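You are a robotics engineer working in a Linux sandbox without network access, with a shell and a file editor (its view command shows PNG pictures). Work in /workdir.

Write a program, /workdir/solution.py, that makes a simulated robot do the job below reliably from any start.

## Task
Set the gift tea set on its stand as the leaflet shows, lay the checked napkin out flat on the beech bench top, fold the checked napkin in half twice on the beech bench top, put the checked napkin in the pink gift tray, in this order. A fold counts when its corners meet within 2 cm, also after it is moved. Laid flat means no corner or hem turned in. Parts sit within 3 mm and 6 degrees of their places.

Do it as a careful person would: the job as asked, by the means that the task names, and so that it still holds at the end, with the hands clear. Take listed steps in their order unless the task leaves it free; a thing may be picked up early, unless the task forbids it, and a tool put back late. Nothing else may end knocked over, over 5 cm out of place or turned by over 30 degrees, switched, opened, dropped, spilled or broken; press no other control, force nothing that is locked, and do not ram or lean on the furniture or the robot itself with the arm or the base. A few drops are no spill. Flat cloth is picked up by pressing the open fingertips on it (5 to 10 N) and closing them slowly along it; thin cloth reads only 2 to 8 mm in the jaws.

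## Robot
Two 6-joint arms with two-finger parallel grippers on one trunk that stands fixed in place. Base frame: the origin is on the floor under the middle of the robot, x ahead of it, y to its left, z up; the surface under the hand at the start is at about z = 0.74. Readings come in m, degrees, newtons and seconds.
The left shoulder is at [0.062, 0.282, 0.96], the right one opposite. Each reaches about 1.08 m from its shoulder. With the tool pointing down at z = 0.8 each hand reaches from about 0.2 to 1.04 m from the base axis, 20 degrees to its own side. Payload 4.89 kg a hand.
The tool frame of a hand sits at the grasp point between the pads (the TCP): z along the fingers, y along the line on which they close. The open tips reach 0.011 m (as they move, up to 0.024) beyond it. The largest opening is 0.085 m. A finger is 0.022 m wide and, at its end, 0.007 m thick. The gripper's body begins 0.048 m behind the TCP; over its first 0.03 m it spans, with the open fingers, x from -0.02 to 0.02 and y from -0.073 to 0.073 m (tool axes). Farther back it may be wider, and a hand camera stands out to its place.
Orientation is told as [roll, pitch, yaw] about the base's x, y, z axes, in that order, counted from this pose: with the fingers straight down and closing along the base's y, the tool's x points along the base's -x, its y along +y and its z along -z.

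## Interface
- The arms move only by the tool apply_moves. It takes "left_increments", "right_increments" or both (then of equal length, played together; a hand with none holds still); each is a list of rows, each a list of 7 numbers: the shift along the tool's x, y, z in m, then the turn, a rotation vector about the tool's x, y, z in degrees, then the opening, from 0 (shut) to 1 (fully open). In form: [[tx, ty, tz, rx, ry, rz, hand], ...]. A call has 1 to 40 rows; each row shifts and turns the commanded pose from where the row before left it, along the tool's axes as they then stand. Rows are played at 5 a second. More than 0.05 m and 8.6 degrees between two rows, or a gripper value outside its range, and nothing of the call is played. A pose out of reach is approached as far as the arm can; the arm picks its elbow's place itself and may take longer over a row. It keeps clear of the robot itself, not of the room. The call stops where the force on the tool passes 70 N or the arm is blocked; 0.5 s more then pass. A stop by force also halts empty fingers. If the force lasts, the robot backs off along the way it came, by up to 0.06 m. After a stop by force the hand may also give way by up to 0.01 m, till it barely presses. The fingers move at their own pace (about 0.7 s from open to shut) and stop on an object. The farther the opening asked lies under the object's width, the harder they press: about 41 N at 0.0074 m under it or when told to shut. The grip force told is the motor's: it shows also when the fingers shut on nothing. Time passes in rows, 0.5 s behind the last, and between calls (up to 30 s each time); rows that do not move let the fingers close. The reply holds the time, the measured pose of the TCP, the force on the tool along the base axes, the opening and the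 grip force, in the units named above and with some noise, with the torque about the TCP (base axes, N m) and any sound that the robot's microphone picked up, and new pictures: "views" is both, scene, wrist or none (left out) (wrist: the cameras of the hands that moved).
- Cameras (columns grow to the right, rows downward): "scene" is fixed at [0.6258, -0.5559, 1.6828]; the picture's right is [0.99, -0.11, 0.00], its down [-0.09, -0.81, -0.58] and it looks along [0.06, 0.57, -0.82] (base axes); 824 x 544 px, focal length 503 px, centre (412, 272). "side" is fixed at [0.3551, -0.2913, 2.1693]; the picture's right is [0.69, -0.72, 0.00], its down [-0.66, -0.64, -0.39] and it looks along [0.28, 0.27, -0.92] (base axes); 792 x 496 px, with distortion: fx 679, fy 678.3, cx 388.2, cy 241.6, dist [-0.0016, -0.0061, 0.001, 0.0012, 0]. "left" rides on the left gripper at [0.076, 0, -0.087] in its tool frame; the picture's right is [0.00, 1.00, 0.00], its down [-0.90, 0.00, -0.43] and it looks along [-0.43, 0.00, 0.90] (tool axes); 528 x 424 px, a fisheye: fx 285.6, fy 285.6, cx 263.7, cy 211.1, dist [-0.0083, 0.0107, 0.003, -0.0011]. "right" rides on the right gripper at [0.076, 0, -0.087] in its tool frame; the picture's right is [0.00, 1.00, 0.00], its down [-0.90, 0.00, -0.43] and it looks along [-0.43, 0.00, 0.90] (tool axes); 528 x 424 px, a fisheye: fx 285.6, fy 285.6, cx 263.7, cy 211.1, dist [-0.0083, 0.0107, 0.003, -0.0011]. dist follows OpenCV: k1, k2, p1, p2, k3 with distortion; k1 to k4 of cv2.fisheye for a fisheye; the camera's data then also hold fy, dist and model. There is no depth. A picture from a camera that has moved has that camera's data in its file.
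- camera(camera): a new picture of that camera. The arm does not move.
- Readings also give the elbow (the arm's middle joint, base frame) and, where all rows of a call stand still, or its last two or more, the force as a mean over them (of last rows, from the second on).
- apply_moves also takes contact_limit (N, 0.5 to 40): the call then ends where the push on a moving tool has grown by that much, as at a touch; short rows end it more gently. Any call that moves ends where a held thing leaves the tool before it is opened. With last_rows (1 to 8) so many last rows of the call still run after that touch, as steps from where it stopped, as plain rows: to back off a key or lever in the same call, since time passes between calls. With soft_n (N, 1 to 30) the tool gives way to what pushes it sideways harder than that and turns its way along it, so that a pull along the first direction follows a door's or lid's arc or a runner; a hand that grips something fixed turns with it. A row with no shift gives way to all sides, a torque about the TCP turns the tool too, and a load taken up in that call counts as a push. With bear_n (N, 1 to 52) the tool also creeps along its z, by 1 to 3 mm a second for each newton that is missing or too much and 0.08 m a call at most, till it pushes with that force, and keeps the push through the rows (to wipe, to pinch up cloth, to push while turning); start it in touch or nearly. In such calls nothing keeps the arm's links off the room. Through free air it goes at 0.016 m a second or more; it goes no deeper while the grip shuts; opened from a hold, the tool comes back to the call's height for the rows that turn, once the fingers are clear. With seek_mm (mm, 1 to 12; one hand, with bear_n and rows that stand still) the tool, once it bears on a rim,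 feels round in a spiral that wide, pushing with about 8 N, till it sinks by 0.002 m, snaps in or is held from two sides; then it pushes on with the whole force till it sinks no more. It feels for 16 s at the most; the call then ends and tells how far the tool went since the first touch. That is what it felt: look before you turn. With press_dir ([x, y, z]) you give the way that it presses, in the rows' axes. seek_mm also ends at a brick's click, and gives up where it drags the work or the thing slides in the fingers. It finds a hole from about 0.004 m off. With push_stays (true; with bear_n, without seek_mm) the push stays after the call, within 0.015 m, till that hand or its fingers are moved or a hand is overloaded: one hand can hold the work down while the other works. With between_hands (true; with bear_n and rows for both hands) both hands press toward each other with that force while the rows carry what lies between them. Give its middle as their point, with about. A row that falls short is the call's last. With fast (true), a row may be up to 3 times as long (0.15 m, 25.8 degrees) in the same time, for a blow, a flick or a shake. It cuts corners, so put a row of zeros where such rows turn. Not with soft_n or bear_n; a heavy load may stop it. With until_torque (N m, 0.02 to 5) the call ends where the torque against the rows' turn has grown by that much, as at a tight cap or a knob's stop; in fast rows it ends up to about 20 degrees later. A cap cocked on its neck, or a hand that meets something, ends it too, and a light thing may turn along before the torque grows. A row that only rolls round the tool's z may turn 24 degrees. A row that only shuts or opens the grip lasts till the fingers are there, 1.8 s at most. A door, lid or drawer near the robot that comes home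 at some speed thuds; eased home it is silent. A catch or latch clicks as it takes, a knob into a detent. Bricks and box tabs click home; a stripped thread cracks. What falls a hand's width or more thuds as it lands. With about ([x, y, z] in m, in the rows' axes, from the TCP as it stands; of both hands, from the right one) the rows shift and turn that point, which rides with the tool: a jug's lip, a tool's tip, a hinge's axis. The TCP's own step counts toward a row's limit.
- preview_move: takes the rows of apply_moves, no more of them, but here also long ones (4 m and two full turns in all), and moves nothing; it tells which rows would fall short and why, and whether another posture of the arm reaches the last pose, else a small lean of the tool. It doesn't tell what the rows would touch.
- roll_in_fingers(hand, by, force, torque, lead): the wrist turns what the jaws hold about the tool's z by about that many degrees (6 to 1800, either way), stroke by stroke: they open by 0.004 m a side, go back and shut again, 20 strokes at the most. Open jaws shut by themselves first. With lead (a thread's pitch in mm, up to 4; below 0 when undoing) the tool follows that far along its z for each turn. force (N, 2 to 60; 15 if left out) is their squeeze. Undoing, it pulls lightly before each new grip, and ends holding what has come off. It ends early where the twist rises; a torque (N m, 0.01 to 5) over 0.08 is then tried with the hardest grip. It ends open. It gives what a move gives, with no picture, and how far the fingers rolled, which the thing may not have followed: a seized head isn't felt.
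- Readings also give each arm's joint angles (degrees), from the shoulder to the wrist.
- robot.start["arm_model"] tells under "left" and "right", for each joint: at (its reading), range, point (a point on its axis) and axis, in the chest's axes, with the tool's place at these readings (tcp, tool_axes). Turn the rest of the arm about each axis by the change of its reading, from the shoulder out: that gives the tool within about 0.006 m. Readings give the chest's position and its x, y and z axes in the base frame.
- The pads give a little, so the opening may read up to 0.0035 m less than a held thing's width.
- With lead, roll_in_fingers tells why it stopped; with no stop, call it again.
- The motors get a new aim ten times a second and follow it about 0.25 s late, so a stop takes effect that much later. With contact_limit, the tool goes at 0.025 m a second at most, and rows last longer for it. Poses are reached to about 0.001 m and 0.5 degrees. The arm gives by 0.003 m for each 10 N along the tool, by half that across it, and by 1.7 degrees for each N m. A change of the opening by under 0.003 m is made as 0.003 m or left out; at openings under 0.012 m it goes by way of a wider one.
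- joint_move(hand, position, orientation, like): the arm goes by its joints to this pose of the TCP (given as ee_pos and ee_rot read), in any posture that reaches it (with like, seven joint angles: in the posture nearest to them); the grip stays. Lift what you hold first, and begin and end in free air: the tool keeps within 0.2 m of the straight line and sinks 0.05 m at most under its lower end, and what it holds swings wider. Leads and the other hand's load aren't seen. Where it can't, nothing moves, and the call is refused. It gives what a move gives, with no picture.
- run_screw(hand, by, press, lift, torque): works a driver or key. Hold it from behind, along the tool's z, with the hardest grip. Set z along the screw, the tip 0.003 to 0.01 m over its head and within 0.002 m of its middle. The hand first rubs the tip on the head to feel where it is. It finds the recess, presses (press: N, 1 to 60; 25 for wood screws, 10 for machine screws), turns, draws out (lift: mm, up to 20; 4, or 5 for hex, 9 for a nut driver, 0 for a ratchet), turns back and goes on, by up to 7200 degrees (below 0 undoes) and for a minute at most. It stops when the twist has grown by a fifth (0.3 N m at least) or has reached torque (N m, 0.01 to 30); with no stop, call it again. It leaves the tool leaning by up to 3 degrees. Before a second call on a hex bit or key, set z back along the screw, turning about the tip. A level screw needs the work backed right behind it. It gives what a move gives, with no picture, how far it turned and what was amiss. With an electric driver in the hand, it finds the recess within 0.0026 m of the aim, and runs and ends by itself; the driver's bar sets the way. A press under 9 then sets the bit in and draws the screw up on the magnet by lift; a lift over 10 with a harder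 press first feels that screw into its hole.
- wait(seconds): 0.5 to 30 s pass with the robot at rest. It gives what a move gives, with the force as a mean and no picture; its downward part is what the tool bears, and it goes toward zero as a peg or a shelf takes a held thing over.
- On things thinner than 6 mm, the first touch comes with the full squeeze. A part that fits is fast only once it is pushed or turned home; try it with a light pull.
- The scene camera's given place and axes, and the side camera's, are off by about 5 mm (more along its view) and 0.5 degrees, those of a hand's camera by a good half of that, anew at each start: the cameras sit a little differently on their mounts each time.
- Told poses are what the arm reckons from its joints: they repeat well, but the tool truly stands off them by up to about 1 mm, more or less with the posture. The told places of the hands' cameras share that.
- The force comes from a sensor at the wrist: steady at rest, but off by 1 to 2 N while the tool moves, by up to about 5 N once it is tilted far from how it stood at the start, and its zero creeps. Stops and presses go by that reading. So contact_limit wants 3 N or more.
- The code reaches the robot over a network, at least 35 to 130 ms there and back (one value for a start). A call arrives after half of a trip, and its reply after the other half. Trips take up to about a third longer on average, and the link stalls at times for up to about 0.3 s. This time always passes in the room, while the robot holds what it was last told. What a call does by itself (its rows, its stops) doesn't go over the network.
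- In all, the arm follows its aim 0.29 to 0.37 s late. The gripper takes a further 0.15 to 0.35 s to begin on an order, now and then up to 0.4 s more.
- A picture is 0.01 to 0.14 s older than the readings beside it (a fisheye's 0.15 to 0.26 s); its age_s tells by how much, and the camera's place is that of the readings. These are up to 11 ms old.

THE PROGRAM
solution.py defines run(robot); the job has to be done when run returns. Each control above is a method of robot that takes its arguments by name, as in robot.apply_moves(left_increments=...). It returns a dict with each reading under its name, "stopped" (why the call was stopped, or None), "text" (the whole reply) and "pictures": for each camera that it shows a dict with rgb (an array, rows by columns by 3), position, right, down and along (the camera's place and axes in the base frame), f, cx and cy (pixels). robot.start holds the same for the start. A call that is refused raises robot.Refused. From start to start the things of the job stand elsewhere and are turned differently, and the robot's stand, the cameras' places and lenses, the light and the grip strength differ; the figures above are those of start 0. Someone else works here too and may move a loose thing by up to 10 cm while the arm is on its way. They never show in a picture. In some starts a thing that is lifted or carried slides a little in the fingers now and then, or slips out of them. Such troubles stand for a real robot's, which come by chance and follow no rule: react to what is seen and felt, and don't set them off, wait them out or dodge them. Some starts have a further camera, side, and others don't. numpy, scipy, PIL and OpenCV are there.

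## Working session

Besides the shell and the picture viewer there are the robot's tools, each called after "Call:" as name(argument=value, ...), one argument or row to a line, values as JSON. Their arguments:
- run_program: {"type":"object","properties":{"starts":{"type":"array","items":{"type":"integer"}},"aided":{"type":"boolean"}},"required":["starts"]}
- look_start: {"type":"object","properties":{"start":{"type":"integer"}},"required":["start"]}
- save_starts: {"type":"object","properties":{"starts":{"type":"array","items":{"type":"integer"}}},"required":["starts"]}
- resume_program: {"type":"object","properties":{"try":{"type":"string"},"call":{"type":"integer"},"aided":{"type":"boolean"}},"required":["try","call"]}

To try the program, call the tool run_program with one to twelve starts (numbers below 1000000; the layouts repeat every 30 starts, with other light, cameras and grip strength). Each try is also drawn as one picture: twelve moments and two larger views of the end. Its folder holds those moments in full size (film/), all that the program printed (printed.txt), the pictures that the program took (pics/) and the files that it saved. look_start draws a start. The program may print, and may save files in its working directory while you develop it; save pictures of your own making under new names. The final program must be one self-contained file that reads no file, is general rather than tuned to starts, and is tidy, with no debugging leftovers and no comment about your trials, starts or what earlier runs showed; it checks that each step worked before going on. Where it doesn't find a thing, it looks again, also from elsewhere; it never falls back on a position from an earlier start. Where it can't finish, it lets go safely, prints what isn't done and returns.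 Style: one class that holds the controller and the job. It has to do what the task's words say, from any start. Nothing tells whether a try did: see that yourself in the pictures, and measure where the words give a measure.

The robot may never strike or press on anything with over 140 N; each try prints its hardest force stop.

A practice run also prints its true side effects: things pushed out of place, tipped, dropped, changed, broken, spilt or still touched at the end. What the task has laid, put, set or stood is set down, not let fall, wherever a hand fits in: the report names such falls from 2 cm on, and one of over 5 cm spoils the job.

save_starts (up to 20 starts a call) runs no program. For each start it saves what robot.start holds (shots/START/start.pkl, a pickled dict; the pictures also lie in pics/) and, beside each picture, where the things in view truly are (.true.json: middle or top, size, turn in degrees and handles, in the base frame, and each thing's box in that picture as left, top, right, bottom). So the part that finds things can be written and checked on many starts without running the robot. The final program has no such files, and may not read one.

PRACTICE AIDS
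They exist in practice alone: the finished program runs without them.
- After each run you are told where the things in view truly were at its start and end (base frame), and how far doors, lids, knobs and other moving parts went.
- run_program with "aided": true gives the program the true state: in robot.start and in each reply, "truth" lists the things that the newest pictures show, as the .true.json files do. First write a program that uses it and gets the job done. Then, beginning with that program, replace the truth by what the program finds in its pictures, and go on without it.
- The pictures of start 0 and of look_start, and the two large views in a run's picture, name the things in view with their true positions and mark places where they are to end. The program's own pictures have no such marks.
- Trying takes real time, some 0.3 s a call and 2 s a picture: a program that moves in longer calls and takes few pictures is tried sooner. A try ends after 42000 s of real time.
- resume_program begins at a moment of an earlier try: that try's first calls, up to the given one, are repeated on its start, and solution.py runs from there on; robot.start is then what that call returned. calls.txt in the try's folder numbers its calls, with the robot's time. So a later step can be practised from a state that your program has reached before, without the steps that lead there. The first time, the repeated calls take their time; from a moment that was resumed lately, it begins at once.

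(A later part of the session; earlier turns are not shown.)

```bash
cd /workdir && cat src/a_head.py src/b_motion.py
```

```text
"""Sets the gift tea set on its stand, then lays out, folds and trays the checked napkin."""
import contextlib
import functools
import itertools

import cv2
import numpy as np
from scipy.ndimage import gaussian_filter1d, map_coordinates
from scipy.optimize import least_squares, minimize
from scipy.spatial.transform import Rotation

UP = np.array([0.0, 0.0, 1.0])
SIDE = {"left": 1, "right": -1}
OTHER = {"left": "right", "right": "left"}

# The robot: lengths in m, openings as fractions of the widest one.
JAWS = 0.085
TIP = 0.024
CAMERA = np.array([0.076, 0.0, -0.087])
JOINT_LOW = np.array([-165, -42, 16, -60, 22, -170])
JOINT_HIGH = np.array([165, 105, 154, 265, 158, 170])
LINK_RADII = np.array([0.06, 0.06, 0.05, 0.05, 0.05, 0.045, 0.035, 0.035, 0.02])
PAD_EDGES = np.array([[[12.4, 42.6, -21.3], [12.4, 42.6, 1.7]], [[8.9, 43.1, 10.7], [8.9, 47.6, 10.7]],
                      [[-4.6, 42.6, 10.7], [6.4, 42.6, 10.7]]]) / 1000

# The things of the job: half length, half width and height.
BENCH = 0.74
STAND = (0.1, 0.058, 0.014)
BOARD = (0.115, 0.07, 0.013)
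TRAY = (0.11, 0.11, 0.022)
NAPKIN = 0.297
SHIFTS = (0.0, 0.07, -0.07)
GATHER = 0.036
RIDGE = 0.07
SEATS = np.array([[0.0, 0.0245], [-0.072, -0.0315], [-0.024, -0.0315], [0.024, -0.0315], [0.072, -0.0315]])
SEAT_RADII = np.array([0.0194, 0.0157, 0.0157, 0.0157, 0.0157])


def unit(v):
    v = np.asarray(v, float)
    return v / (np.linalg.norm(v) + 1e-12)


def level(v, z=0.0):
    """The point over or under v at the height z."""
    return np.array([v[0], v[1], z], float)


def heading(degrees):
    return np.array([np.cos(np.radians(degrees)), np.sin(np.radians(degrees)), 0.0])


def bearing_of(v):
    return np.degrees(np.arctan2(v[1], v[0]))


def angle(a, b):
    return np.degrees(np.arccos(np.clip(unit(a) @ unit(b), -1, 1)))


def turn(axis, degrees):
    return Rotation.from_rotvec(unit(axis) * np.radians(degrees)).as_matrix()


def swing(a, b):
    """The shortest turn that takes the direction a to b, as a rotation vector."""
    return unit(np.cross(a, b)) * np.radians(angle(a, b))


def tool(camera_side, toward=UP, lean=0.0):
    """Axes of a tool that points down, its body then leaned toward a level direction."""
    x = unit(level(camera_side))
    axes = np.column_stack([x, np.cross(-UP, x), -UP])
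    return turn(np.cross(UP, toward), lean) @ axes if lean else axes


def project(picture, points):
    """Pixels at which a hand camera shows the points."""
    q = (points - picture["position"]) @ picture["axes"]
    r = np.hypot(q[..., 0], q[..., 1]) + 1e-12
    t = np.arctan2(r, q[..., 2])
    k, t2 = picture["dist"], t * t
    scale = t * (1 + t2 * (k[0] + t2 * (k[1] + t2 * (k[2] + t2 * k[3])))) / r
    return q[..., :2] * scale[..., None] * picture["focal"] + picture["centre"]


def tones(image, blur=0.7):
    """Blueness, greenness and brightness of an image in which the beech is grey."""
    red, green, blue = np.log(cv2.GaussianBlur(image, (0, 0), blur) + 4).transpose(2, 0, 1)
    return blue - red, green - red - 0.45 * (blue - red), green


def grown(mask, cells):
    """The mask grown, or below zero shrunk, by so many cells."""
    size = 2 * int(round(abs(cells))) + 1
    disc = cv2.getStructuringElement(cv2.MORPH_ELLIPSE, (size, size))
    return (cv2.dilate if cells > 0 else cv2.erode)(mask.astype(np.uint8), disc) > 0


def blobs(mask, least):
    """The connected parts of a mask that have at least so many cells, largest first."""
    _, labels, stats, _ = cv2.connectedComponentsWithStats(mask.astype(np.uint8))
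    areas = stats[1:, cv2.CC_STAT_AREA]
    return [labels == i + 1 for i in np.argsort(-areas) if areas[i] >= least]


def rectangle(points):
    """Middle, yaw and side lengths of the least rectangle round these points of the bench."""
    middle, sides, yaw = cv2.minAreaRect((points[:, :2] * 1000).astype(np.float32))
    return level(middle) / 1000 + BENCH * UP, yaw, np.array(sides) / 1000


def box_gap(points, place, size):
    """Distance of the points from a box that stands on the bench at place (middle, yaw); below zero inside."""
    local = (points - place[0]) @ turn(UP, place[1])
    out = np.abs(local - [0, 0, size[2] - 1]) - [size[0], size[1], 1]
    return np.linalg.norm(np.maximum(out, 0), axis=-1) + np.minimum(out.max(-1), 0)


def arm(hand, p, axes):
    """Joint angles and link segments of the arm that holds its tool there; None out of reach."""
    side, z = SIDE[hand], axes[:, 2]
    base, wrist = np.array([0.06, 0.42 * side, 0.96]), p - 0.242 * z
    w = wrist - base
    radius = np.hypot(w[0], w[1])
    if radius < 0.15:
        return None
    pan = np.arctan2(w[1], w[0]) + side * np.arcsin(0.134 / radius)
    out = np.array([np.cos(pan), np.sin(pan), 0.0])
    inward = side * np.array([out[1], -out[0], 0.0])
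    bend = unit(np.cross(inward, z)) * side
    u, v = w @ out - 0.1 * bend @ out, w[2] - 0.1 * bend[2]
    cosine = (u * u + v * v - 0.425 ** 2 - 0.392 ** 2) / (2 * 0.425 * 0.392)
    if abs(cosine) > 0.99:
        return None
    elbow = np.arccos(cosine)
    shoulder = np.arctan2(u, v) - np.arctan2(0.392 * np.sin(elbow), 0.425 + 0.392 * cosine)
    joints = np.degrees([-side * pan, shoulder, elbow, shoulder + elbow + np.arctan2(bend[2], bend @ out),
                         np.arccos(z @ inward), side * np.arctan2(-axes[:, 1] @ bend, -axes[:, 0] @ bend)])
    joints[3] = (joints[3] + 76) % 360 - 76
    knee, cuff = base + 0.425 * (np.sin(shoulder) * out + np.cos(shoulder) * UP), base + u * out + v * UP
    links = [(base + 0.138 * inward, knee + 0.138 * inward), (knee + 0.16 * inward, knee), (knee, cuff),
             (cuff, cuff + 0.134 * inward), (wrist - 0.1 * bend, wrist), (wrist, p - 0.1 * z),
             (p + axes @ CAMERA, p + axes @ [-0.04, 0, -0.1]),
             (p + axes @ [0, -0.04, -0.05], p + axes @ [0, 0.04, -0.05]), (p - 0.05 * z, p)]
    return joints, np.array(links)


def link_points(links):
    steps = np.linspace(0, 1, 7)[None, :, None]
    return (links[:, :1] + (links[:, 1:] - links[:, :1]) * steps).reshape(-1, 3), np.repeat(LINK_RADII, 7)


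def arm_gap(links, others):
    (a, ra), (b, rb) = link_points(links), link_points(others)
    return (np.linalg.norm(a[:, None] - b, axis=-1) - ra[:, None] - rb).min()


def reach(hand, p, axes):
    """Like arm, but None also where a joint is near its end."""
    found = arm(hand, p, axes)
    return found if found and (found[0] > JOINT_LOW).all() and (found[0] < JOINT_HIGH).all() else None


def tip_reach(opening):
    return np.interp(opening, [0, 0.15, 0.3, 0.45, 0.6, 0.8, 1], [23.9, 24.4, 23.7, 22.8, 20.7, 16.7, 10.9]) / 1000


def gripper_sections(opening):
    """Cross-sections of one finger and its links: inner y, outer y, half width in x, z (tool axes)."""
    a, z = opening * JAWS / 2, tip_reach(opening)
    return np.array([[a, a + 0.008, 0.011, z], [a, a + 0.009, 0.011, z - 0.02], [a, a + 0.014, 0.011, z - 0.037],
                     [a, a + 0.031, 0.0135, z - 0.045], [a * 0.7, a + 0.033, 0.0195, z - 0.056],
                     [0, 0.06 + 0.013 * opening, 0.02, -0.062], [0, 0.05, 0.038, -0.08], [0, 0.045, 0.045, -0.2]])


def gripper_points(opening, spacing=0.006):
    """Points on the gripper and on its camera, in tool axes."""
    sections, points = gripper_sections(opening), []
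    for a, b in zip(sections, sections[1:]):
        for t in np.linspace(0, 1, min(5, 2 + int((a[3] - b[3]) / spacing)))[:-1]:
            inner, outer, half, z = a + t * (b - a)
            points += [(x * half, s * y, z) for x in (-1, 0, 1) for y in np.linspace(inner, outer, 3) for s in (-1, 1)]
    box = CAMERA + np.array(list(itertools.product((-0.015, 0.02), (-0.022, 0, 0.022), (-0.03, 0.01))))
    return np.vstack([points, box])


def gripper_gap(balls, p, axes, opening):
    """Least distance of the balls (x, y, z, radius) from the gripper, for each of its poses."""
    q = (balls[:, :3] - p[:, None]) @ axes
    *sizes, heights = gripper_sections(opening)[::-1].T
    inner, outer, half = (np.interp(q[..., 2], heights, size) for size in sizes)
    x, y = np.abs(q[..., 0]), np.abs(q[..., 1])
    out = np.stack([x - half, np.maximum(inner - y, y - outer), q[..., 2] - heights[-1]], -1)
    gap = np.linalg.norm(np.maximum(out, 0), axis=-1) + np.minimum(out.max(-1), 0)
    return (np.minimum(gap, np.linalg.norm(q - CAMERA, axis=-1) - 0.035) - balls[:, 3]).min(-1, initial=1.0)


def joined(frame, pose):
    """A pose (or many) that is given within a frame, in the frame's surroundings."""
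    return frame[0] + pose[0] @ frame[1].T, frame[1] @ pose[1]


def within(frame, pose):
    return (pose[0] - frame[0]) @ frame[1], frame[1].T @ pose[1]


def between(hand, start, goal, fractions):
    """Poses on the way from start to goal; the tool rolls the way its last joint can go."""
    (p, axes), (p1, axes1) = start, goal
    tilt, roll = turns(hand, start, goal)
    return [(p + f * (p1 - p), Rotation.from_rotvec(tilt * f).as_matrix() @ axes @ turn(UP, roll * f))
            for f in fractions]


def turns(hand, start, goal):
    tilt = swing(start[1][:, 2], goal[1][:, 2])
    rest = (Rotation.from_rotvec(tilt).as_matrix() @ start[1]).T @ goal[1]
    roll = np.degrees(np.arctan2(rest[1, 0], rest[0, 0]))
    a, b = arm(hand, *start), arm(hand, *goal)
    if a and b:
        roll += 360 * np.round((SIDE[hand] * (a[0][5] - b[0][5]) - roll) / 360)
    return tilt, roll


class Trouble(Exception):
    """A step could not be done as planned."""


class TeaSetJob:
    """Controller of the two arms and the job that they do."""

    def __init__(self, robot):
        self.robot = robot
        self.reading = robot.start
        self.opening = {hand: 1.0 for hand in SIDE}
        self.mount = {hand: CAMERA for hand in SIDE}
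        self.balance = {hand: np.ones(3, np.float32) for hand in SIDE}
        self.front = self.right_edge = self.leaflet = self.stand = self.board = None
        self.tray = self.tray_home = self.napkin = self.heap = None
        self.loose, self.placed, self.play = [], {}, PLAY

    # ------------------------------------------------------------------ motion

    def pose(self, hand):
        turned = Rotation.from_euler("xyz", self.reading[hand + "_ee_rot"], degrees=True).as_matrix()
        return np.array(self.reading[hand + "_ee_pos"], float), turned @ np.diag([-1.0, 1.0, -1.0])

    def width(self, hand):
        return self.reading[hand + "_opening"]

    def holding(self, hand):
        return self.opening[hand] < 0.05 and self.width(hand) > 0.0007

    def force(self, hand):
        return np.array(self.reading[hand + "_contact_force"], float)

    @staticmethod
    def to(p=None, axes=None, opening=None, rows=1):
        """A waypoint; what is left out stays as it is."""
        return p, axes, opening, rows

    def move(self, ways, step=0.04, degrees=8.0, **options):
        """Plays the hands' waypoints together. True if a touch ended the move early."""
        now = {hand: (self.pose(hand), self.opening[hand]) for hand in ways}
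        rows = {hand: [] for hand in ways}
        for waypoints in itertools.zip_longest(*ways.values(), fillvalue=self.to()):
            goals, count = {}, 1
            for hand, (p, axes, opening, least) in zip(ways, waypoints):
                start, was = now[hand]
                goal = (start[0] if p is None else p, start[1] if axes is None else axes)
                goals[hand] = (goal, was if opening is None else float(np.clip(opening, 0, 1)))
                tilt, roll = turns(hand, start, goal)
                count = max(count, least, int(np.ceil(np.linalg.norm(goal[0] - start[0]) / step)),
                            int(np.ceil(np.hypot(np.degrees(np.linalg.norm(tilt)), roll) / degrees)))
            for hand, (goal, opening) in goals.items():
                poses = between(hand, now[hand][0], goal, np.linspace(0, 1, count + 1))
                for (p, axes), (p1, axes1), g in zip(poses, poses[1:], np.linspace(now[hand][1], opening, count + 1)[1:]):
                    spin = Rotation.from_matrix(axes.T @ axes1).as_rotvec(degrees=True)
                    rows[hand].append([float(v) for v in (*((p1 - p) @ axes), *spin, g)])
            now = goals
        for first in range(0, len(rows[hand]), 40):
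            chunk = {hand + "_increments": rows[hand][first:first + 40] for hand in ways}
            self.reading = self.robot.apply_moves(**chunk, **options)
            for hand in ways:
                self.opening[hand] = chunk[hand + "_increments"][-1][6]
            if self.reading["stopped"]:
                if "contact_limit" in options:
                    return True
                raise Trouble("a move was stopped: " + self.reading["stopped"])
        for hand, ((p, axes), _) in now.items():
            if not options and np.linalg.norm(self.pose(hand)[0] - p) > 0.008:
                raise Trouble(f"the {hand} hand fell short of its place")
        return False

    def go(self, hand, *waypoints, **options):
        return self.move({hand: list(waypoints)}, **options)

    def free(self, poses):
        """Whether the arms reach these poses, clear of each other, the bench and the leaflet."""
        arms = {hand: reach(hand, *poses[hand]) if hand in poses else arm(hand, *self.pose(hand)) for hand in SIDE}
        if any(arms[hand] is None for hand in poses):
            return False
        for hand in poses:
            points, radii = link_points(arms[hand][1])
            points, radii = points[:-14], radii[:-14]
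            if (points[:, 2] - radii < BENCH).any() or (self.leaflet_gap(points) < radii + 0.005).any():
                return False
        return None in arms.values() or arm_gap(arms["left"][1], arms["right"][1]) > 0.014

    def leaflet_gap(self, points):
        """Distance of the points from the wedge that the leaning leaflet fills."""
        if self.leaflet is None:
            return np.ones(points.shape[:-1])
        foot, back, half = self.leaflet
        q = points - foot
        return np.max([0.59 * q[..., 2] - 0.81 * q @ back, np.abs(q @ np.cross(UP, back)) - half, q[..., 2] - 0.27], 0)

    def passable(self, stations):
        """Whether the way through these stations (each: hand -> pose) is free."""
        if not all(self.free(station) for station in stations[1:]):
            return False
        for a, b in zip(stations, stations[1:]):
            ways = {hand: between(hand, a[hand], b[hand], np.linspace(0, 1, 7)[1:-1]) for hand in b}
            if not all(self.free(dict(zip(ways, poses))) for poses in zip(*ways.values())):
                return False
        return True

    @staticmethod
    def aloft(pose, floor):
        """The pose, raised till all of the gripper is above the floor."""
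        p, axes = pose
        lowest = p[2] + min((gripper_points(opening, 1) @ axes[2]).min() for opening in (0, 1))
        return p + max(0.0, floor - lowest) * UP, axes

    def route(self, goals, floor=BENCH + 0.1):
        """Stations that take the hands to their goals over everything on the bench, or None."""
        start = {hand: self.pose(hand) for hand in goals}
        lifted, above = ({hand: self.aloft(poses[hand], floor) for hand in goals} for poses in (start, goals))
        rest = {hand: np.array([0.5, 0.3 * SIDE[hand], floor + 0.1]) for hand in goals}
        resting = [{hand: (rest[hand], tool(poses[hand][1][:, 0])) for hand in goals} for poses in (lifted, above)]
        for start, first in itertools.product(([lifted], [lifted, *resting]), (None, *goals)[:2 * len(goals) - 1]):
            stations = start + ([{**start[-1], first: above[first]}] if first else []) + [above, goals]
            if self.passable(stations):
                return stations
        return None

    def travel(self, goals, opening=None, floor=BENCH + 0.1):
        stations = self.route(goals, floor)
        if stations is None:
            self.park(*(OTHER[hand] for hand in goals))
            stations = self.route(goals, floor)
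        if stations is None:
            raise Trouble("no free way for the arm")
        self.move({hand: [self.to(*station[hand], opening if i else None) for i, station in enumerate(stations)]
                   + [self.to(rows=2)] for hand in goals})

    def ways_aside(self, hand):
        """A free way that takes the hand to its resting place beside the work, or None; and the plainest way there."""
        place, now = np.array([0.45, 0.47 * SIDE[hand], 1.0]), self.pose(hand)
        start = self.aloft(now, BENCH + 0.07)
        upright = tool(start[1][:, 0])
        goals = [(place, tool(side)) for side in (upright[:, 0], heading(180), heading(90 * SIDE[hand]))]
        detours = [[], [(start[0] + 0.03 * UP, upright)], [(np.array([0.6, start[0][1] + 0.1 * SIDE[hand], 0.93]), upright)]]
        ways = [[start, *detour, goal] for detour in detours for goal in goals]
        return next((way for way in ways if self.passable([{hand: pose} for pose in [now, *way]])), None), ways[4]

    def park(self, *hands):
        for hand in (hand for hand in hands if not self.holding(hand)):
            way, blind = self.ways_aside(hand)
            if np.linalg.norm(self.pose(hand)[0] - blind[-1][0]) > 0.01:
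                other = None if way else self.ways_aside(OTHER[hand])[0]
                if other and not self.holding(OTHER[hand]):
                    self.go(OTHER[hand], *(self.to(*pose) for pose in other))
                    way = self.ways_aside(hand)[0]
                self.go(hand, *(self.to(*pose) for pose in way or blind))

    def effort(self, hand, pose):
        """How far the joints have to go to this pose, in degrees."""
        a, b = arm(hand, *self.pose(hand)), arm(hand, *pose)
        return np.abs(a[0] - b[0]).max() + 0.3 * abs(b[0][5]) if a and b else 360.0

    # ------------------------------------------------------------------ pictures

    def shoot(self, hand):
        return self.develop(hand, self.robot.camera(camera=hand)["pictures"][hand])

    def develop(self, hand, raw):
        """A hand camera's picture with its calibrated place and a mask of what the gripper leaves visible."""
        p, axes = self.pose(hand)
        picture = {"rgb": raw["rgb"] * self.balance[hand], "hand": hand, "tool": (p, axes), "dist": raw["dist"],
                   "focal": np.array([raw["f"], raw["fy"]]), "centre": np.array([raw["cx"], raw["cy"]]),
                   "position": p + axes @ self.mount[hand], "axes": np.column_stack([raw["right"], raw["down"], raw["along"]])}
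        rows, columns = np.indices(raw["rgb"].shape[:2])
        seen = (np.hypot(columns - raw["cx"], rows - raw["cy"]) < 1.02 * raw["f"]).astype(np.uint8)
        sections = gripper_sections(np.clip(self.width(hand) / JAWS, 0, 1))[:-1]
        for a, b, side in ((a, b, side) for a, b in zip(sections, sections[1:]) for side in (-1, 1)):
            corners = [(x * (s[2] + 0.001), side * y, s[3] + 0.001) for s in (a, b) for x in (-1, 1)
                       for y in np.linspace(s[0] - 0.002, s[1] + 0.003, 4)]
            pixels = project(picture, p + np.array(corners) @ axes.T)
            cv2.fillConvexPoly(seen, cv2.convexHull(pixels.round().astype(np.int32)), 0)
        picture["seen"] = seen
        return picture

    def calibrate(self, pictures):
        """Finds where a camera truly sits from the edges of the open fingers in its pictures."""
        first = pictures[0]
        p, axes = first["tool"]
        shade = np.mean([np.log(cv2.GaussianBlur(picture["rgb"][..., 0], (0, 0), 0.8) + 4) for picture in pictures], 0)
        edges = np.linspace(PAD_EDGES[:, 0], PAD_EDGES[:, 1], 12)
        points = p + np.stack([edges, edges * [1, -1, 1]]) @ axes.T
        along = np.diff(project(first, points[:, [0, -1]]), axis=1)
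        across = along[..., ::-1] * [1, -1] / np.linalg.norm(along, axis=-1, keepdims=True)
        across *= np.array([[-1, 1, 1], [1, -1, -1]])[:, None, :, None]

        def dullness(millimetres):
            pixels = project({**first, "position": p + axes @ CAMERA + first["axes"] @ millimetres / 1000}, points)
            light, dark = (map_coordinates(shade, (pixels + s * across).T[::-1], order=1) for s in (1, -1))
            return -np.sqrt(np.maximum((light - dark).mean(1), 0)).sum()

        rough = min(itertools.product(range(-9, 10), range(-9, 10), range(-12, 13, 2)), key=dullness)
        fine = minimize(dullness, rough, method="Nelder-Mead", options={"initial_simplex": rough + np.eye(4, 3)})
        self.mount[first["hand"]] = CAMERA + first["axes"] @ fine.x / 1000 @ axes
        for picture in pictures:
            picture["position"] = joined(picture["tool"], (self.mount[first["hand"]], np.eye(3)))[0]

    @staticmethod
    def viewpoint(target, distance, bearing, tilt):
        """Tool pose whose camera sees the target from that bearing, tilt degrees off the vertical."""
        side = heading(bearing)
        axes = tool(side, side, tilt - 15)
        return target - axes @ (CAMERA + distance * np.array([-0.259, 0, 0.966])), axes

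    def look(self, hands, target, distance, bearings=range(0, 360, 45), tilts=(5, 15, 30)):
        """A picture of the target from the handiest of these viewpoints, or None."""
        for tilt in tilts:
            options = [(hand, self.viewpoint(target, distance, bearing, tilt)) for hand in hands for bearing in bearings]
            options = [(hand, pose) for hand, pose in options if reach(hand, *pose)]
            for hand, pose in sorted(options, key=lambda option: self.effort(*option)):
                if np.linalg.norm(level(self.pose(OTHER[hand])[0] - target)) < 0.27 or not self.route({hand: pose}):
                    self.park(OTHER[hand])
                if self.route({hand: pose}):
                    self.travel({hand: pose}, 1.0)
                    return self.shoot(hand)
        return None

    @staticmethod
    def plan_view(pictures, low, high, cell, z=BENCH):
        """The plane at height z as seen from straight above: colours, what was seen, and the cells' places."""
        x, y = np.meshgrid(np.arange(low[0], high[0], cell), np.arange(low[1], high[1], cell), indexing="ij")
        places = np.stack([x, y, np.full_like(x, z)], -1)
        image, best = np.ones(places.shape, np.float32), np.zeros(x.shape)
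        for picture in pictures:
            u, v = project(picture, places).astype(np.float32).transpose(2, 0, 1)
            rays = picture["position"] - places
            steep = rays[..., 2] / (rays ** 2).sum(-1) * cv2.remap(picture["seen"], u, v, cv2.INTER_NEAREST)
            better = steep > best
            image[better] = cv2.remap(picture["rgb"], u, v, cv2.INTER_LINEAR, borderMode=cv2.BORDER_REPLICATE)[better]
            best = np.maximum(best, steep)
        return image, best > 0, places
```

```bash
cd /workdir && sed -n 165,256p src/f_cloth.py; cat src/e_tray.py; cat dev/log.py dev/state.py dev/m4.py dev/x4.py dev/xv.sh
```

```text
        self.move({hand: [self.to(down[0] + 0.02 * UP), self.to(*down, rows=2)] for hand, (_, down, _) in poses.items()}, 0.03)
        self.gather({hand: shut[0] - down[0] for hand, (_, down, shut) in poses.items()}, 4)

    def gather(self, shifts, rows):
        """Presses the open fingertips on the cloth and closes them along it, while each hand moves by its shift."""
        self.move({hand: [self.to(rows=4), self.to(self.pose(hand)[0] + shift, opening=0.12, rows=rows), self.to(opening=0)]
                   for hand, shift in shifts.items()}, bear_n=7)
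        self.move({hand: [self.to(self.pose(hand)[0] + 0.015 * UP, rows=2)] for hand in shifts})
        self.log('pinched',{h:self.width(h) for h in shifts})
        if not all(self.holding(hand) for hand in shifts):
            raise Trouble("a pinch came up empty")

    def follow(self, stations, step=0.03):
        self.move({hand: [self.to(*station[hand]) for station in stations] for hand in stations[0]}, step)

    @staticmethod
    def release(station):
        """Stations by which leaning hands lift the upper finger off the cloth and draw the lower one out from under it."""
        return [{hand: (p + 0.015 * np.sign(axes[2, 1]) * axes[:, 1] - back * unit(level(axes[:, 2])) + up * UP, axes)
                 for hand, (p, axes) in station.items()} for back, up in ((0, 0), (0.045, 0.003), (0.045, 0.045))]

    def let_go(self, station, retreat):
        """Opens the hands that stand at the station, and withdraws them to the retreat."""
        opened, out, raised = self.release(station)
        self.move({hand: [self.to(level(station[hand][0], opened[hand][0][2]), opening=0.1), self.to(*opened[hand], 0.35, 2),
                          self.to(rows=3), self.to(*out[hand], rows=4), self.to(*raised[hand], rows=2), self.to(*retreat[hand])]
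                   for hand in station})

    def put_down(self):
        """Brings whatever cloth the hands still hold back onto the bench and lets go of it there."""
        holders = [hand for hand in SIDE if self.holding(hand)]
        with contextlib.suppress(Trouble):
            if holders and max(self.pose(hand)[0][2] for hand in holders) > BENCH + 0.07:
                if len(holders) == 1:
                    self.go(OTHER[holders[0]], self.to(opening=0.4), self.to(rows=3))
                    self.park(OTHER[holders[0]])
                self.napkin = np.array([self.front + 0.2, self.lane, BENCH])
                places = {hand: self.napkin + [0.1, 0.1 * SIDE[hand] * (len(holders) - 1), 0.035] for hand in holders}
                self.move({hand: [self.to(level(places[hand], BENCH + 0.22), tool(self.pose(hand)[1][:, 0])),
                                  self.to(places[hand])] for hand in holders}, 0.03)
        for hand in SIDE:
            with contextlib.suppress(Trouble):
                if self.opening[hand] < 0.3 or self.pose(hand)[0][2] < BENCH + 0.06:
                    self.go(hand, self.to(self.pose(hand)[0] + 0.01 * UP), self.to(opening=max(0.4, self.opening[hand])),
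                            self.to(rows=3), self.to(self.pose(hand)[0] + 0.06 * UP, rows=3))

    def spread_stations(self, sides, gap, style):
        """Stations of both hands as they hang the napkin before the bench's edge and draw it onto the top."""
        hang_bearing, hang_lean, diagonal, lean = style

        def station(x, z, share):
            poses = {}
            for hand, side in sides.items():
                s, roll = SIDE[hand], diagonal * share
                axes = tool(side * heading(s * (90 + roll)), heading(s * (hang_bearing + share * (diagonal - hang_bearing))),
                            hang_lean + share * (lean - hang_lean))
                poses[hand] = self.touching(np.array([self.front + x, self.lane + s * gap / 2, BENCH + z]), axes)
            return poses

        return [station(*step) for step in ((0.12, 0.31, 0), (-0.05, 0.31, 0), (-0.05, 0.2, 0), (0.03, 0.17, 0), (0.14, 0.1, 0.3),
                                            (0.24, 0.035, 0.75), (0.305, 0.008, 1), (0.325, 0.005, 1))]

    def plan_spread(self, grips, hems):
        """How to spread the napkin from these pinches, with the hems that lead from each to the other; or None."""
        sides = {hand: -np.sign(grips[hand][1][:, 0] @ hems[hand]) for hand in SIDE}
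        poses = {hand: self.pinch_poses(*grip)[2] for hand, grip in grips.items()}
        tips = {hand: p + TIP * axes[:, 2] for hand, (p, axes) in poses.items()}
        across, middle = level(tips["left"] - tips["right"]), (tips["left"] + tips["right"]) / 2
        gap = min(np.linalg.norm(across), 0.22)
        middle = np.array([np.clip(middle[0], self.front + 0.12, self.front + 0.3), self.lane - 0.02, BENCH + 0.22])
        rise = [{hand: (p + 0.04 * UP, axes) for hand, (p, axes) in poses.items()}, {}]
        for hand, side in sides.items():
            out = SIDE[hand] * unit(across)
            rise[1][hand] = self.touching(middle + out * gap / 2, tool(side * out, out, 20))
        if not self.free(poses) or not self.carriable(rise):
            return None
        for end, hang in itertools.product(((45, 45), (30, 42), (45, 32), (15, 35), (60, 35)), ((90, 30), (45, 35), (10, 30))):
            stations = self.spread_stations(sides, 0.25, hang + end)
            if self.clear(stations[-1]) and self.carriable(rise[1:] + stations + self.release(stations[-1]) + stations[4:5]):
                return sides, rise, hang + end, gap
        return None

    def spread(self, sides, rise, style, gap):
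        """With the napkin in both hands: pulls it straight between them and lays it out."""
        self.follow(rise + self.spread_stations(sides, gap, style)[:1], 0.04)
        pulls = []
        for gap in (gap, *np.arange(gap + 0.01, 0.272, 0.008)):
            self.follow(self.spread_stations(sides, gap, style)[:1])
            self.move({hand: [self.to(rows=4)] for hand in SIDE})
            pulls.append((self.force("right") - self.force("left"))[1] / 2)
            if pulls[-1] - np.median(pulls) > 1.0:
                break

    # ------------------------------------------------------------------ the tray

    @staticmethod
    def touching(point, axes, opening=0.0):
        """Pose with the middle of the fingertips over the point and the lower fingertip at its height."""
        tips = gripper_points(opening, 1)[:18] @ axes[2]
        return level(point - tip_reach(opening) * axes[:, 2], point[2] - tips.min()), axes

    def clear(self, poses, opening=0.2, tray=True):
        """Whether the grippers at these poses keep off the tea set, the board, the leaflet and the tray."""
        boxes = [(self.stand, (*STAND[:2], 0.085), 0.015), (self.board, BOARD, 0.005)] + [(self.tray, TRAY, 0.006)] * tray
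        for p, axes in poses.values():
            points = p + gripper_points(opening, 0.02) @ axes.T
            if (self.leaflet_gap(points) < 0.01).any() or any(box_gap(points, *box[:2]).min() < box[2] for box in boxes):
                return False
        return True

    def see_tray(self):
        picture = self.look(["right"], self.tray[0], 0.36, (180, 135, 225, 90, 270), (10, 25, 40))
        found = (self.find_tray([picture]) if picture else None) or self.find_tray(self.overview())
        if found is None:
            raise Trouble("the tray was not found")
        self.tray = found

    def slide_tray(self, middle, yaw):
        """Takes the tray by its near wall and slides it to that place."""
        for attempt in range(4):
            self.see_tray()
            twist = (yaw - self.tray[1] + 45) % 90 - 45
            if np.linalg.norm(self.tray[0] - middle) < 0.018 and abs(twist) < 8:
                return
            for wall, side in itertools.product((180, 270, 90), (-90, 90)):
                start, goal = (self.touching(c + (TRAY[0] - 0.003) * heading(a + wall) + 0.009 * UP, tool(heading(a + wall + side)))
                               for c, a in (self.tray, (middle, self.tray[1] + twist)))
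                stations = [{"right": self.aloft(start, BENCH + 0.05)}, {"right": start}, {"right": goal}]
                if self.carriable(stations) and self.clear(stations[1], 0.55, tray=False):
                    break
            else:
                raise Trouble("the tray is out of reach")
            self.travel(stations[0], 0.55)
            if not self.go("right", self.to(*start), step=0.005, contact_limit=4):
                self.go("right", self.to(opening=0.1, rows=4), self.to(opening=0.02), self.to(rows=3))
                try:
                    self.go("right", self.to(*goal), step=0.015, degrees=4)
                except Trouble:
                    pass
                self.go("right", self.to(opening=0.25), self.to(rows=3))
                self.tray = (middle, yaw)
            self.go("right", self.to(self.pose("right")[0] + 0.04 * UP), step=0.02)
        raise Trouble("the tray could not be moved to its place")

    def carriable(self, stations):
        """Whether the way is free and the tools roll the short way round on it."""
        return self.passable([stations[0], *stations]) and all(
            abs(turns(hand, a[hand], b[hand])[1]) < 175 for a, b in zip(stations, stations[1:]) for hand in b)


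import pickle, time, traceback, base64, sys
class Proxy:
    def __init__(s,robot,job): s.r=robot; s.j=job; s.n=0; s.start=robot.start; s.Refused=robot.Refused; s.states={}
    def __getattr__(s,name):
        f=getattr(s.r,name)
        def call(**k):
            s.states[s.n]=pickle.dumps({a:v for a,v in s.j.__dict__.items() if a not in('robot','reading','shots','truth','seen_truth','lines')})
            r=f(**k); s.n+=1; return r
        return call
class Dev(TeaSetJob):
    def __init__(self, robot):
        super().__init__(Proxy(robot,self)); self.shots=[]; self.tag=''; self.truth={}; self.note(robot.start); self.lines=open('log.txt','w')
        if STATE:
            n,st=pickle.loads(base64.b64decode(STATE)); self.__dict__.update(st); self.robot.n=n
            if 'left_ee_pos' not in self.reading: self.reading=robot.wait(seconds=0.5); self.robot.n+=1
            self.opening={h:float(min(1,self.width(h)/JAWS)) if self.width(h)>0.004 else 0.0 for h in SIDE}
    def note(self,r):
        T={}
        for t in r.get('truth') or []: T.setdefault(t['name'],[]).append(t)
        for k,v in T.items():
            if k!='gift teacup' or len(v)>=len(self.truth.get(k,[])): self.truth[k]=v
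        self.seen_truth=T
    def log(self,*a):
        with np.printoptions(precision=4,suppress=True,legacy='1.25'): print(self.reading['time_s'],'#%d'%self.robot.n,' '.join(str(x) for x in a).replace('array','').replace('\n',''),file=self.lines,flush=True)
    def shoot(self,hand):
        r=self.robot.camera(camera=hand); self.note(r); raw=dict(r['pictures'][hand])
        self.shots.append(dict(hand=hand,raw={**raw,'rgb':cv2.imencode('.png',raw['rgb'])[1]},tag=self.tag,truth=self.seen_truth,mount=self.mount[hand],balance=self.balance[hand],call=self.robot.n,reading={k:v for k,v in self.reading.items() if k not in('pictures','truth','text','arm_model')}))
        f=sys._getframe(1); names=[]
        while f and len(names)<4: names.append(f.f_code.co_name); f=f.f_back
        self.shots[-1]['by']=names
        nap=self.seen_truth.get('checked napkin')
        self.log('shot',len(self.shots)-1,hand,'/'.join(names[:3]),([[round(1000*o[0]),round(1000*o[1]),round(1000*o[2]-740)] for o in nap[0]['own_corners']],nap[0]['lies_open']) if nap and self.tag=='cloth' else '')
        return self.develop(hand,raw)
    def told(self,kind,pose):
        c=pose[0]+pose[1]@{'pot':[0.0041,0,0.0235],'lid':[0,0,0.013],'cup':[0.0017,0,0.0115]}[kind]
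        out='at %s tilt %.1f yaw %.1f'%((1000*c).round(1),angle(pose[1][:,2],UP),bearing_of(pose[1][:,0]))
        T=self.seen_truth.get({'pot':'gift teapot','lid':'coiled teapot lid','cup':'gift teacup'}[kind])
        if T:
            t=min(T,key=lambda t:np.linalg.norm(t['centre']-c)); out+=' ERR %s true tilt %d yaw %d'%((1000*(c-t['centre'])).round(1),t['tilt'],t['yaw'])
        return out
    def nap(self,label):
        self.note(self.robot.camera(camera='scene')); nap=self.seen_truth.get('checked napkin')
        if nap:
            C=np.array(nap[0]['own_corners']); D=sorted(round(1000*np.linalg.norm(a-b)) for a,b in itertools.combinations(C,2))
            self.log('NAP',label,[[round(1000*o[0]),round(1000*o[1]),round(1000*o[2]-740)] for o in C],D,nap[0]['lies_open'])
    def finish(self):
        self.robot.states[self.robot.n]=pickle.dumps({a:v for a,v in self.__dict__.items() if a not in('robot','reading','shots','truth','seen_truth','lines')})
        pickle.dump(self.shots,open('shots.pkl','wb')); pickle.dump(self.robot.states,open('states.pkl','wb'))
def run(robot):
    j=Dev(robot)
    try: main(j)
    except Exception as e: print(repr(e)[:200]); j.log(traceback.format_exc())
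    j.finish()
import sys,os,pickle,base64
if len(sys.argv)<3: print('STATE=None'); sys.exit()
run,n=sys.argv[1],int(sys.argv[2])
f=f'/workdir/runs/{run}/states.pkl'
if os.path.exists(f): st=pickle.loads(pickle.load(open(f,'rb'))[n])
else:
    exec(open('/workdir/dev/off.py').read())
    j,P=shots(run); j.balance_colours(P[:4]); [j.calibrate([p for p in P[:4] if p['hand']==h]) for h in SIDE]; j.read_bench(P[:4])
    j.slide_tray=lambda m,y: setattr(j,'tray',(m,y)); j.make_room(); j.tag='cloth'; j.napkin=np.array([j.front+0.2,j.lane,BENCH])
    st={a:v for a,v in j.__dict__.items() if a not in('robot','reading','slide_tray')}
print('STATE=%r'%base64.b64encode(pickle.dumps((n,st))).decode())
def main(j):
    if not STATE: j.survey(); j.park('left'); j.make_room()
    j.tag='cloth'
    for n in (10,5):
        P=j.lay_out(n); j.log('flat',P); j.nap('flat')
        try:
            P=j.fold(P,True); P=j.fold(P,False); break
        except Trouble as t: j.log('TROUBLE',t,j.reading['stopped']); j.put_down()
    j.fetch_tray(P); j.log('tray',j.tray,j.tray_home)
    a=j.load_tray(P); j.nap('loaded'); j.see_folded(a,(NAPKIN/2,NAPKIN/2))
    j.slide_tray(*j.tray_home); j.park('left','right'); j.nap('end')
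class Dev(Dev):
    def rel(j,label,ahead,origin=None):
        j.note(j.robot.camera(camera='scene')); nap=j.seen_truth.get('checked napkin')
        if not nap: return
        n=nap[0]; C=np.array(n['own_corners']); s=np.cross(UP,ahead)
        if origin is None: origin=np.mean([j.pose(h)[0]+TIP*j.pose(h)[1][:,2] for h in SIDE],0)
        f=lambda C:' '.join('(%d,%d,%d)'%(1000*(o-origin)@ahead,1000*(o-origin)@s,1000*o[2]-740) for o in C)
        D=sorted(round(1000*np.linalg.norm(a-b)) for a,b in itertools.combinations(C,2))
        j.log('NAP',label,f(C),[d for d in D if d<100],'top',round(1000*n['top_z']-740),[round(j.width(h)*1000,1) for h in SIDE])
    def iron(j,station,ahead,flap,drag):
        op=0.066/JAWS
        def at(p,A,d,z): return j.touching(level(p+TIP*A[:,2]+(d+0.033)*ahead,BENCH+z),A,op)
        j.move({h:[j.to(*at(p,A,0,0.012),op,5),j.to(rows=2),j.to(*at(p,A,flap-0.008,0.009),rows=4)] for h,(p,A) in station.items()})
        j.move({h:[j.to(rows=4),j.to(j.pose(h)[0]+drag*ahead,rows=5)] for h in station},bear_n=5)
        j.move({h:[j.to(j.pose(h)[0]+0.07*UP,rows=5)] for h in station})
    def fold(j,points,first):
        global RIDGE
        V=VARIANTS[1-first]; RIDGE=V.get('ridge',0.07)
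        down,stations,ahead=j.plan_fold(points,*(((0,1),V.get('insets',(0.028,0.028))) if first else ((0,),V.get('insets',(0.02,0.042)))))
        j.travel({h:(p+0.03*UP,A) for h,(p,A) in down.items()},RIDGE/JAWS,BENCH+0.07)
        j.move({h:[j.to(p,rows=3)] for h,(p,_) in down.items()},0.03); j.rel('--down',ahead)
        j.move({h:[j.to(rows=4),j.to(opening=0.12,rows=V.get('rows',6)),j.to(opening=0)] for h in SIDE},bear_n=V.get('force',7)); j.rel('shut',ahead)
        j.follow(stations[:4],0.02); j.move({h:[j.to(rows=3)] for h in SIDE}); j.rel('hang',ahead)
        j.follow(stations[4:],0.015); j.rel('laid',ahead); o=np.mean([j.pose(h)[0]+TIP*j.pose(h)[1][:,2] for h in SIDE],0)
        if V.get('iron'): j.iron(stations[-1],ahead,RIDGE/2,V['iron'])
        else: j.leave(stations[-1],ahead)
        j.rel('left',ahead,o); j.napkin=o
        sh=j.quadrangle(j.see_napkin()); k=np.argmax((sh["points"]+np.roll(sh["points"],-1,0))@ahead)
        j.log('NAP sides',np.roll(sh['sides'],-k).round(3),'lack',np.roll(sh['lack'],-k).round(3),'bay %.3f'%sh['bay'])
        return np.roll(sh['points'],-k,0)
def main(j):
    j.tag='cloth'; P=j.quadrangle(j.see_napkin())['points']
    P=j.fold(P,True); P=j.fold(P,False)
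# sh dev/xv.sh FILE RUN CALL 'VARIANTS'
cd /workdir; cp dev/$1.py dev/xx.py; echo "VARIANTS=$4" >> dev/xx.py; sh mk.sh xx $2 $3
```

```bash
cd /workdir && grep -E "NAP|VAR|variant|TROUBLE|iron|rel" runs/040_start0/log.txt | cut -c1-260 | head -60; ls runs | tail -30
```

```text
163.8 #72 NAP --down (-144,-144,9) (140,-140,1) (152,141,8) (-133,143,1) [] top 11 [45.3, 45.9]
178.4 #74 NAP shut (-132,-140,9) (122,-137,1) (130,147,8) (-108,147,1) [] top 20 [2.1, 2.4]
184.2 #77 NAP hang (0,-138,58) (13,-132,63) (26,147,67) (-6,139,81) [15, 37] top 205 [2.1, 2.4]
189.4 #79 NAP laid (-134,-138,7) (-118,-128,1) (-98,160,1) (-108,149,1) [15, 20] top 24 [2.1, 2.4]
196.7 #83 NAP left (-107,-134,6) (-97,-125,1) (-71,161,1) (-74,152,3) [10, 14] top 22 [65.7, 66.0]
211.6 #87 NAP sides [0.289 0.141 0.301 0.151] lack [0.    0.007 0.014 0.003] bay 0.004
219.6 #90 NAP --down (-142,95,6) (-133,85,1) (153,59,1) (144,62,3) [10, 14] top 22 [46.5, 45.9]
228.8 #92 NAP shut (-124,94,5) (-114,83,1) (134,55,1) (123,57,5) [12, 15] top 23 [7.2, 3.9]
234.1 #95 NAP hang (-5,82,64) (6,67,61) (8,45,62) (11,45,76) [14, 19, 22, 27, 40, 42] top 211 [2.7, 3.3]
239.3 #97 NAP laid (-123,88,5) (-121,73,1) (-112,43,1) (-92,50,0) [16, 21, 31, 37, 46, 49] top 27 [3.3, 3.3]
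246.5 #101 NAP left (-93,83,5) (-90,70,1) (-83,38,1) (-64,47,1) [14, 21, 33, 35, 46, 46] top 29 [66.0, 66.3]
253.5 #104 NAP sides [0.145 0.151 0.166 0.162] lack [0.007 0.001 0.    0.016] bay 0.013
041_start7
042_start0
042_start11
042_start15
042_start19
042_start20
042_start24
042_start25
042_start3
042_start7
042_start8
043_start1
043_start10
043_start12
043_start13
043_start14
043_start16
043_start2
043_start5
043_start6
043_start9
044_start17
044_start18
044_start21
044_start22
044_start23
044_start26
044_start27
044_start28
044_start29
```

```bash
cd /workdir && sed -n 256,275p src/f_cloth.py; grep -n "def " dev/f_cloth_arcfold.txt | tail -14; sed -n '/folding the napkin/,$p' dev/f_cloth_arcfold.txt
```

```text
                break
        self.log('gap',gap,np.array(pulls),style,sides)
        stations = self.spread_stations(sides, gap - 0.004, style)
        self.follow(stations[1:3], 0.035)
        self.follow(stations[3:], 0.025)
        self.let_go(stations[-1], stations[4])
        self.napkin = np.array([self.front + 0.2, self.lane, BENCH])

    def spread_by_pair(self, pairs, crosswise):
        """Spreads the napkin from the ends of a hem that lies straight. False if there is none in reach.

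        A hem that lies across the bench is preferred if crosswise, else one that runs away from the robot."""
        choices = []
        for rank, a, b, length in pairs:
            if np.linalg.norm(a["point"] - b["point"]) > max(0.88 * length, 0.22) and rank > pairs[0][0] - 0.9:
                for ends in (((a, 0), (b, 1)), ((b, 1), (a, 0))):
                    across = unit(ends[0][0]["point"] - ends[1][0]["point"])[1]
                    bonus = 0.15 * (ends[0][0] is a) + (0.2 if crosswise else -0.8) * abs(across) + 0.1 * across
                    choices += [(rank + bonus, dict(zip(SIDE, ends)))] * int(across > -0.4)
        for rank, ends in sorted(choices, key=lambda choice: -choice[0])[:10]:
305:    def spread_by_second(self, grip, hem):
323:    def settle(self, corner, inward, turned=0.0):
341:    def settle_corners(self, shape, which):
347:    def corner_of(points, i):
350:    def lay_out(self, attempts=16):
382:    def make_room(self):
390:    def fold_arc(self, hand, spot, axes, target, end):
398:    def landing_ways(self, hand, target, outer):
406:    def plan_fold(self, points, edge):
432:    def halved(points, edge):
439:    def choose_folds(self, points):
450:    def fold(self, points, edges):
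464:    def fetch_tray(self, points):
475:    def load_tray(self, points, spine):
    # ------------------------------------------------------------------ folding the napkin

    def fold_arc(self, hand, spot, axes, target, end):
        """Poses that carry a pinched corner over in an arc; the part in the fingers unrolls onto the target."""
        a, b = spot["tip"] + GATHER * spot["inward"], target["tip"] + self.LANDING * target["inward"]
        arc = np.radians(np.linspace(0, 180, 9)[1:])
        turned = between(hand, self.pinch_poses(spot, axes)[2], self.touching(b, end), np.minimum(arc / 2.7, 1))
        return [self.touching(level(a + (b - a) * (1 - np.cos(t)) / 2, BENCH + 0.008 + 0.32 * np.linalg.norm(b - a) * np.sin(t)), pose[1])
                for t, pose in zip(arc, turned)]

    def landing_ways(self, hand, target, outer):
        """Costs and poses of a hand that leans out over the target corner with that finger (1 or -1) below."""
        out, point = -target["inward"], level(target["tip"] + self.LANDING * target["inward"], BENCH + 0.008)
        ways = [(2 * (45 - lean) + abs(tilt), self.touching(point, turn(out, tilt) @ tool(outer * np.cross(UP, out), out, lean)))
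                for lean in (45, 32, 20) for tilt in (0, 15, -15, 30, -30)]
        return [(cost, pose) for cost, pose in ways
                if all(reach(hand, *station[hand]) and self.clear(station) for station in [{hand: pose}, *self.release({hand: pose})])]

    def plan_fold(self, points, edge):
        """Cost, grips and stations that carry the corners of that edge over onto the opposite ones; or None."""
        moves = [(self.corner_of(points, a), self.corner_of(points, b % 4)) for a, b in ((edge, edge + 3), ((edge + 1) % 4, edge + 2))]
        plans = []
        for order, fingers in itertools.product((moves, moves[::-1]), itertools.product((1, -1), repeat=2)):
            starts, ends = [], []
            for hand, (spot, target), finger in zip(SIDE, order, fingers):
                starts.append([(angle(axes[:, 2], -UP), self.pinch_poses(spot, axes)[1])
                               for axes in self.pinch_ways(hand, spot, (0, 15, -15, 30, -30)) if finger * axes[:, 1] @ spot["inward"] > 0])
                ends.append(self.landing_ways(hand, target, finger))
            pairs = [sorted(((a[0] + b[0], {"left": a[1], "right": b[1]}) for a, b in itertools.product(*ways)), key=lambda pair: pair[0])
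                     for ways in (starts, ends)]
            pairs = [(pair for pair in pairs[0] if self.free(pair[1])),
                     (pair for pair in pairs[1] if all(map(self.free, [pair[1], *self.release(pair[1])])))]
            pairs = [list(itertools.islice(ways, 5)) for ways in pairs]
            plans += [(a[0] + b[0], order, a[1], b[1]) for a, b in itertools.product(*pairs)]
        for cost, order, start, end in sorted(plans, key=lambda plan: plan[0]):
            grips = {hand: (spot, start[hand][1]) for hand, (spot, _) in zip(SIDE, order)}
            arcs = [self.fold_arc(hand, *grips[hand], target, end[hand][1]) for hand, (_, target) in zip(SIDE, order)]
            stations = [dict(zip(SIDE, pair)) for pair in zip(*arcs)]
            if (all(abs(turns(hand, start[hand], end[hand])[1]) < 150 for hand in SIDE)
                    and self.carriable([start, *stations, *self.release(stations[-1]), stations[3]])):
                return cost, grips, stations
        return None

    @staticmethod
    def halved(points, edge):
        """The corners after a fold of that edge."""
        points = points.copy()
        for a, b in ((edge, edge + 3), ((edge + 1) % 4, edge + 2)):
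            points[a] = (points[a] + points[b % 4]) / 2
        return points

    def choose_folds(self, points):
        """The edge to fold first so that the arms have it easiest with both folds, or None."""
        costs = {}
        for edge in range(4):
            first = self.plan_fold(points, edge)
            seconds = [self.plan_fold(self.halved(points, edge), (edge + k) % 4) for k in (1, 3)] if first else []
            if any(seconds):
                costs[edge] = first[0] + min(second[0] for second in seconds if second)
        self.log('costs',costs)
        return min(costs, key=costs.get, default=None)

    def fold(self, points, edges):
        """Folds the handiest of these edges onto the opposite one and returns it."""
        plans = [(plan, edge) for edge in edges for plan in [self.plan_fold(points, edge)] if plan]
        if not plans:
            raise Trouble("the arms do not reach for the fold")
        (_, grips, stations), edge = min(plans, key=lambda entry: entry[0][0])
        self.pinch(grips, exact=True)
        self.follow(stations, 0.02)
        self.let_go(stations[-1], stations[3])
        self.napkin = self.halved(points, edge).mean(0)
        return edge

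    LANDING = 0.032

    def fetch_tray(self, points):
        """Slides the tray as near to its own place as the napkin with these corners lets it."""
        border = np.linspace(points, np.roll(points, 1, 0), 12).reshape(-1, 3)
        aside = np.array([self.tray_home[0][0], self.right_edge + 0.125, BENCH])
        middles = np.vstack([np.linspace(self.tray_home[0], aside, 6)[1:], np.linspace(aside, self.tray[0], 20)])
        for place in [self.tray_home] + [(middle, 0.0) for middle in middles]:
            way = zip(np.linspace(self.tray[0], place[0], 15), np.linspace(self.tray[1], place[1], 15))
            if all(box_gap(border, station, TRAY).min() > 0.03 for station in way):
                self.slide_tray(*place)
                break

    def load_tray(self, points, spine):
        """Lifts the folded napkin by the middle of that edge and lays it into the tray, open edge first."""
        middle = (points[spine] + points[(spine + 1) % 4]) / 2
        inward = unit(np.cross(UP, points[(spine + 1) % 4] - points[spine]))
        depth = 2 * (points.mean(0) - middle) @ inward
        spot, length, plans = {"tip": middle, "inward": inward}, depth - GATHER, []
        for axes, quarter in itertools.product(self.pinch_ways("right", spot, (0,)), range(4)):
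            ahead = heading(self.tray[1] + 90 * quarter)
            end = tool(np.sign(axes[:, 0] @ np.cross(UP, inward)) * np.cross(UP, ahead))
            start, goal = middle + GATHER * inward, self.tray[0] + (GATHER - depth / 2) * ahead
            stations = [self.touching(level(start + d * length * inward, BENCH + z * length), axes)
                        for d, z in ((0, 0.15), (0.15, 0.55), (0.45, 0.9), (0.7, 1.7))]
            stations += [self.touching(level(goal + d * length * ahead, BENCH + 0.008 + z * length), end)
                         for d, z in ((0.95, 1.7), (0.95, 1.05), (0.6, 0.7), (0.3, 0.3), (0.1, 0.05), (0, 0))]
            stations = [{"right": pose} for pose in stations]
            if self.carriable(stations):
                plans.append((angle(inward, ahead), axes, ahead, stations))
        if not plans:
            raise Trouble("the arm does not reach from the napkin to the tray")
        _, axes, ahead, stations = min(plans, key=lambda plan: plan[0])
        self.park("left")
        self.pinch({"right": (spot, axes)})
        self.follow(stations, 0.02)
        p = self.pose("right")[0] - 0.02 * ahead
        self.go("right", self.to(p, opening=0.04 / JAWS, rows=4), self.to(rows=3), self.to(p + 0.06 * UP, rows=4))
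        self.napkin = self.tray[0]
```

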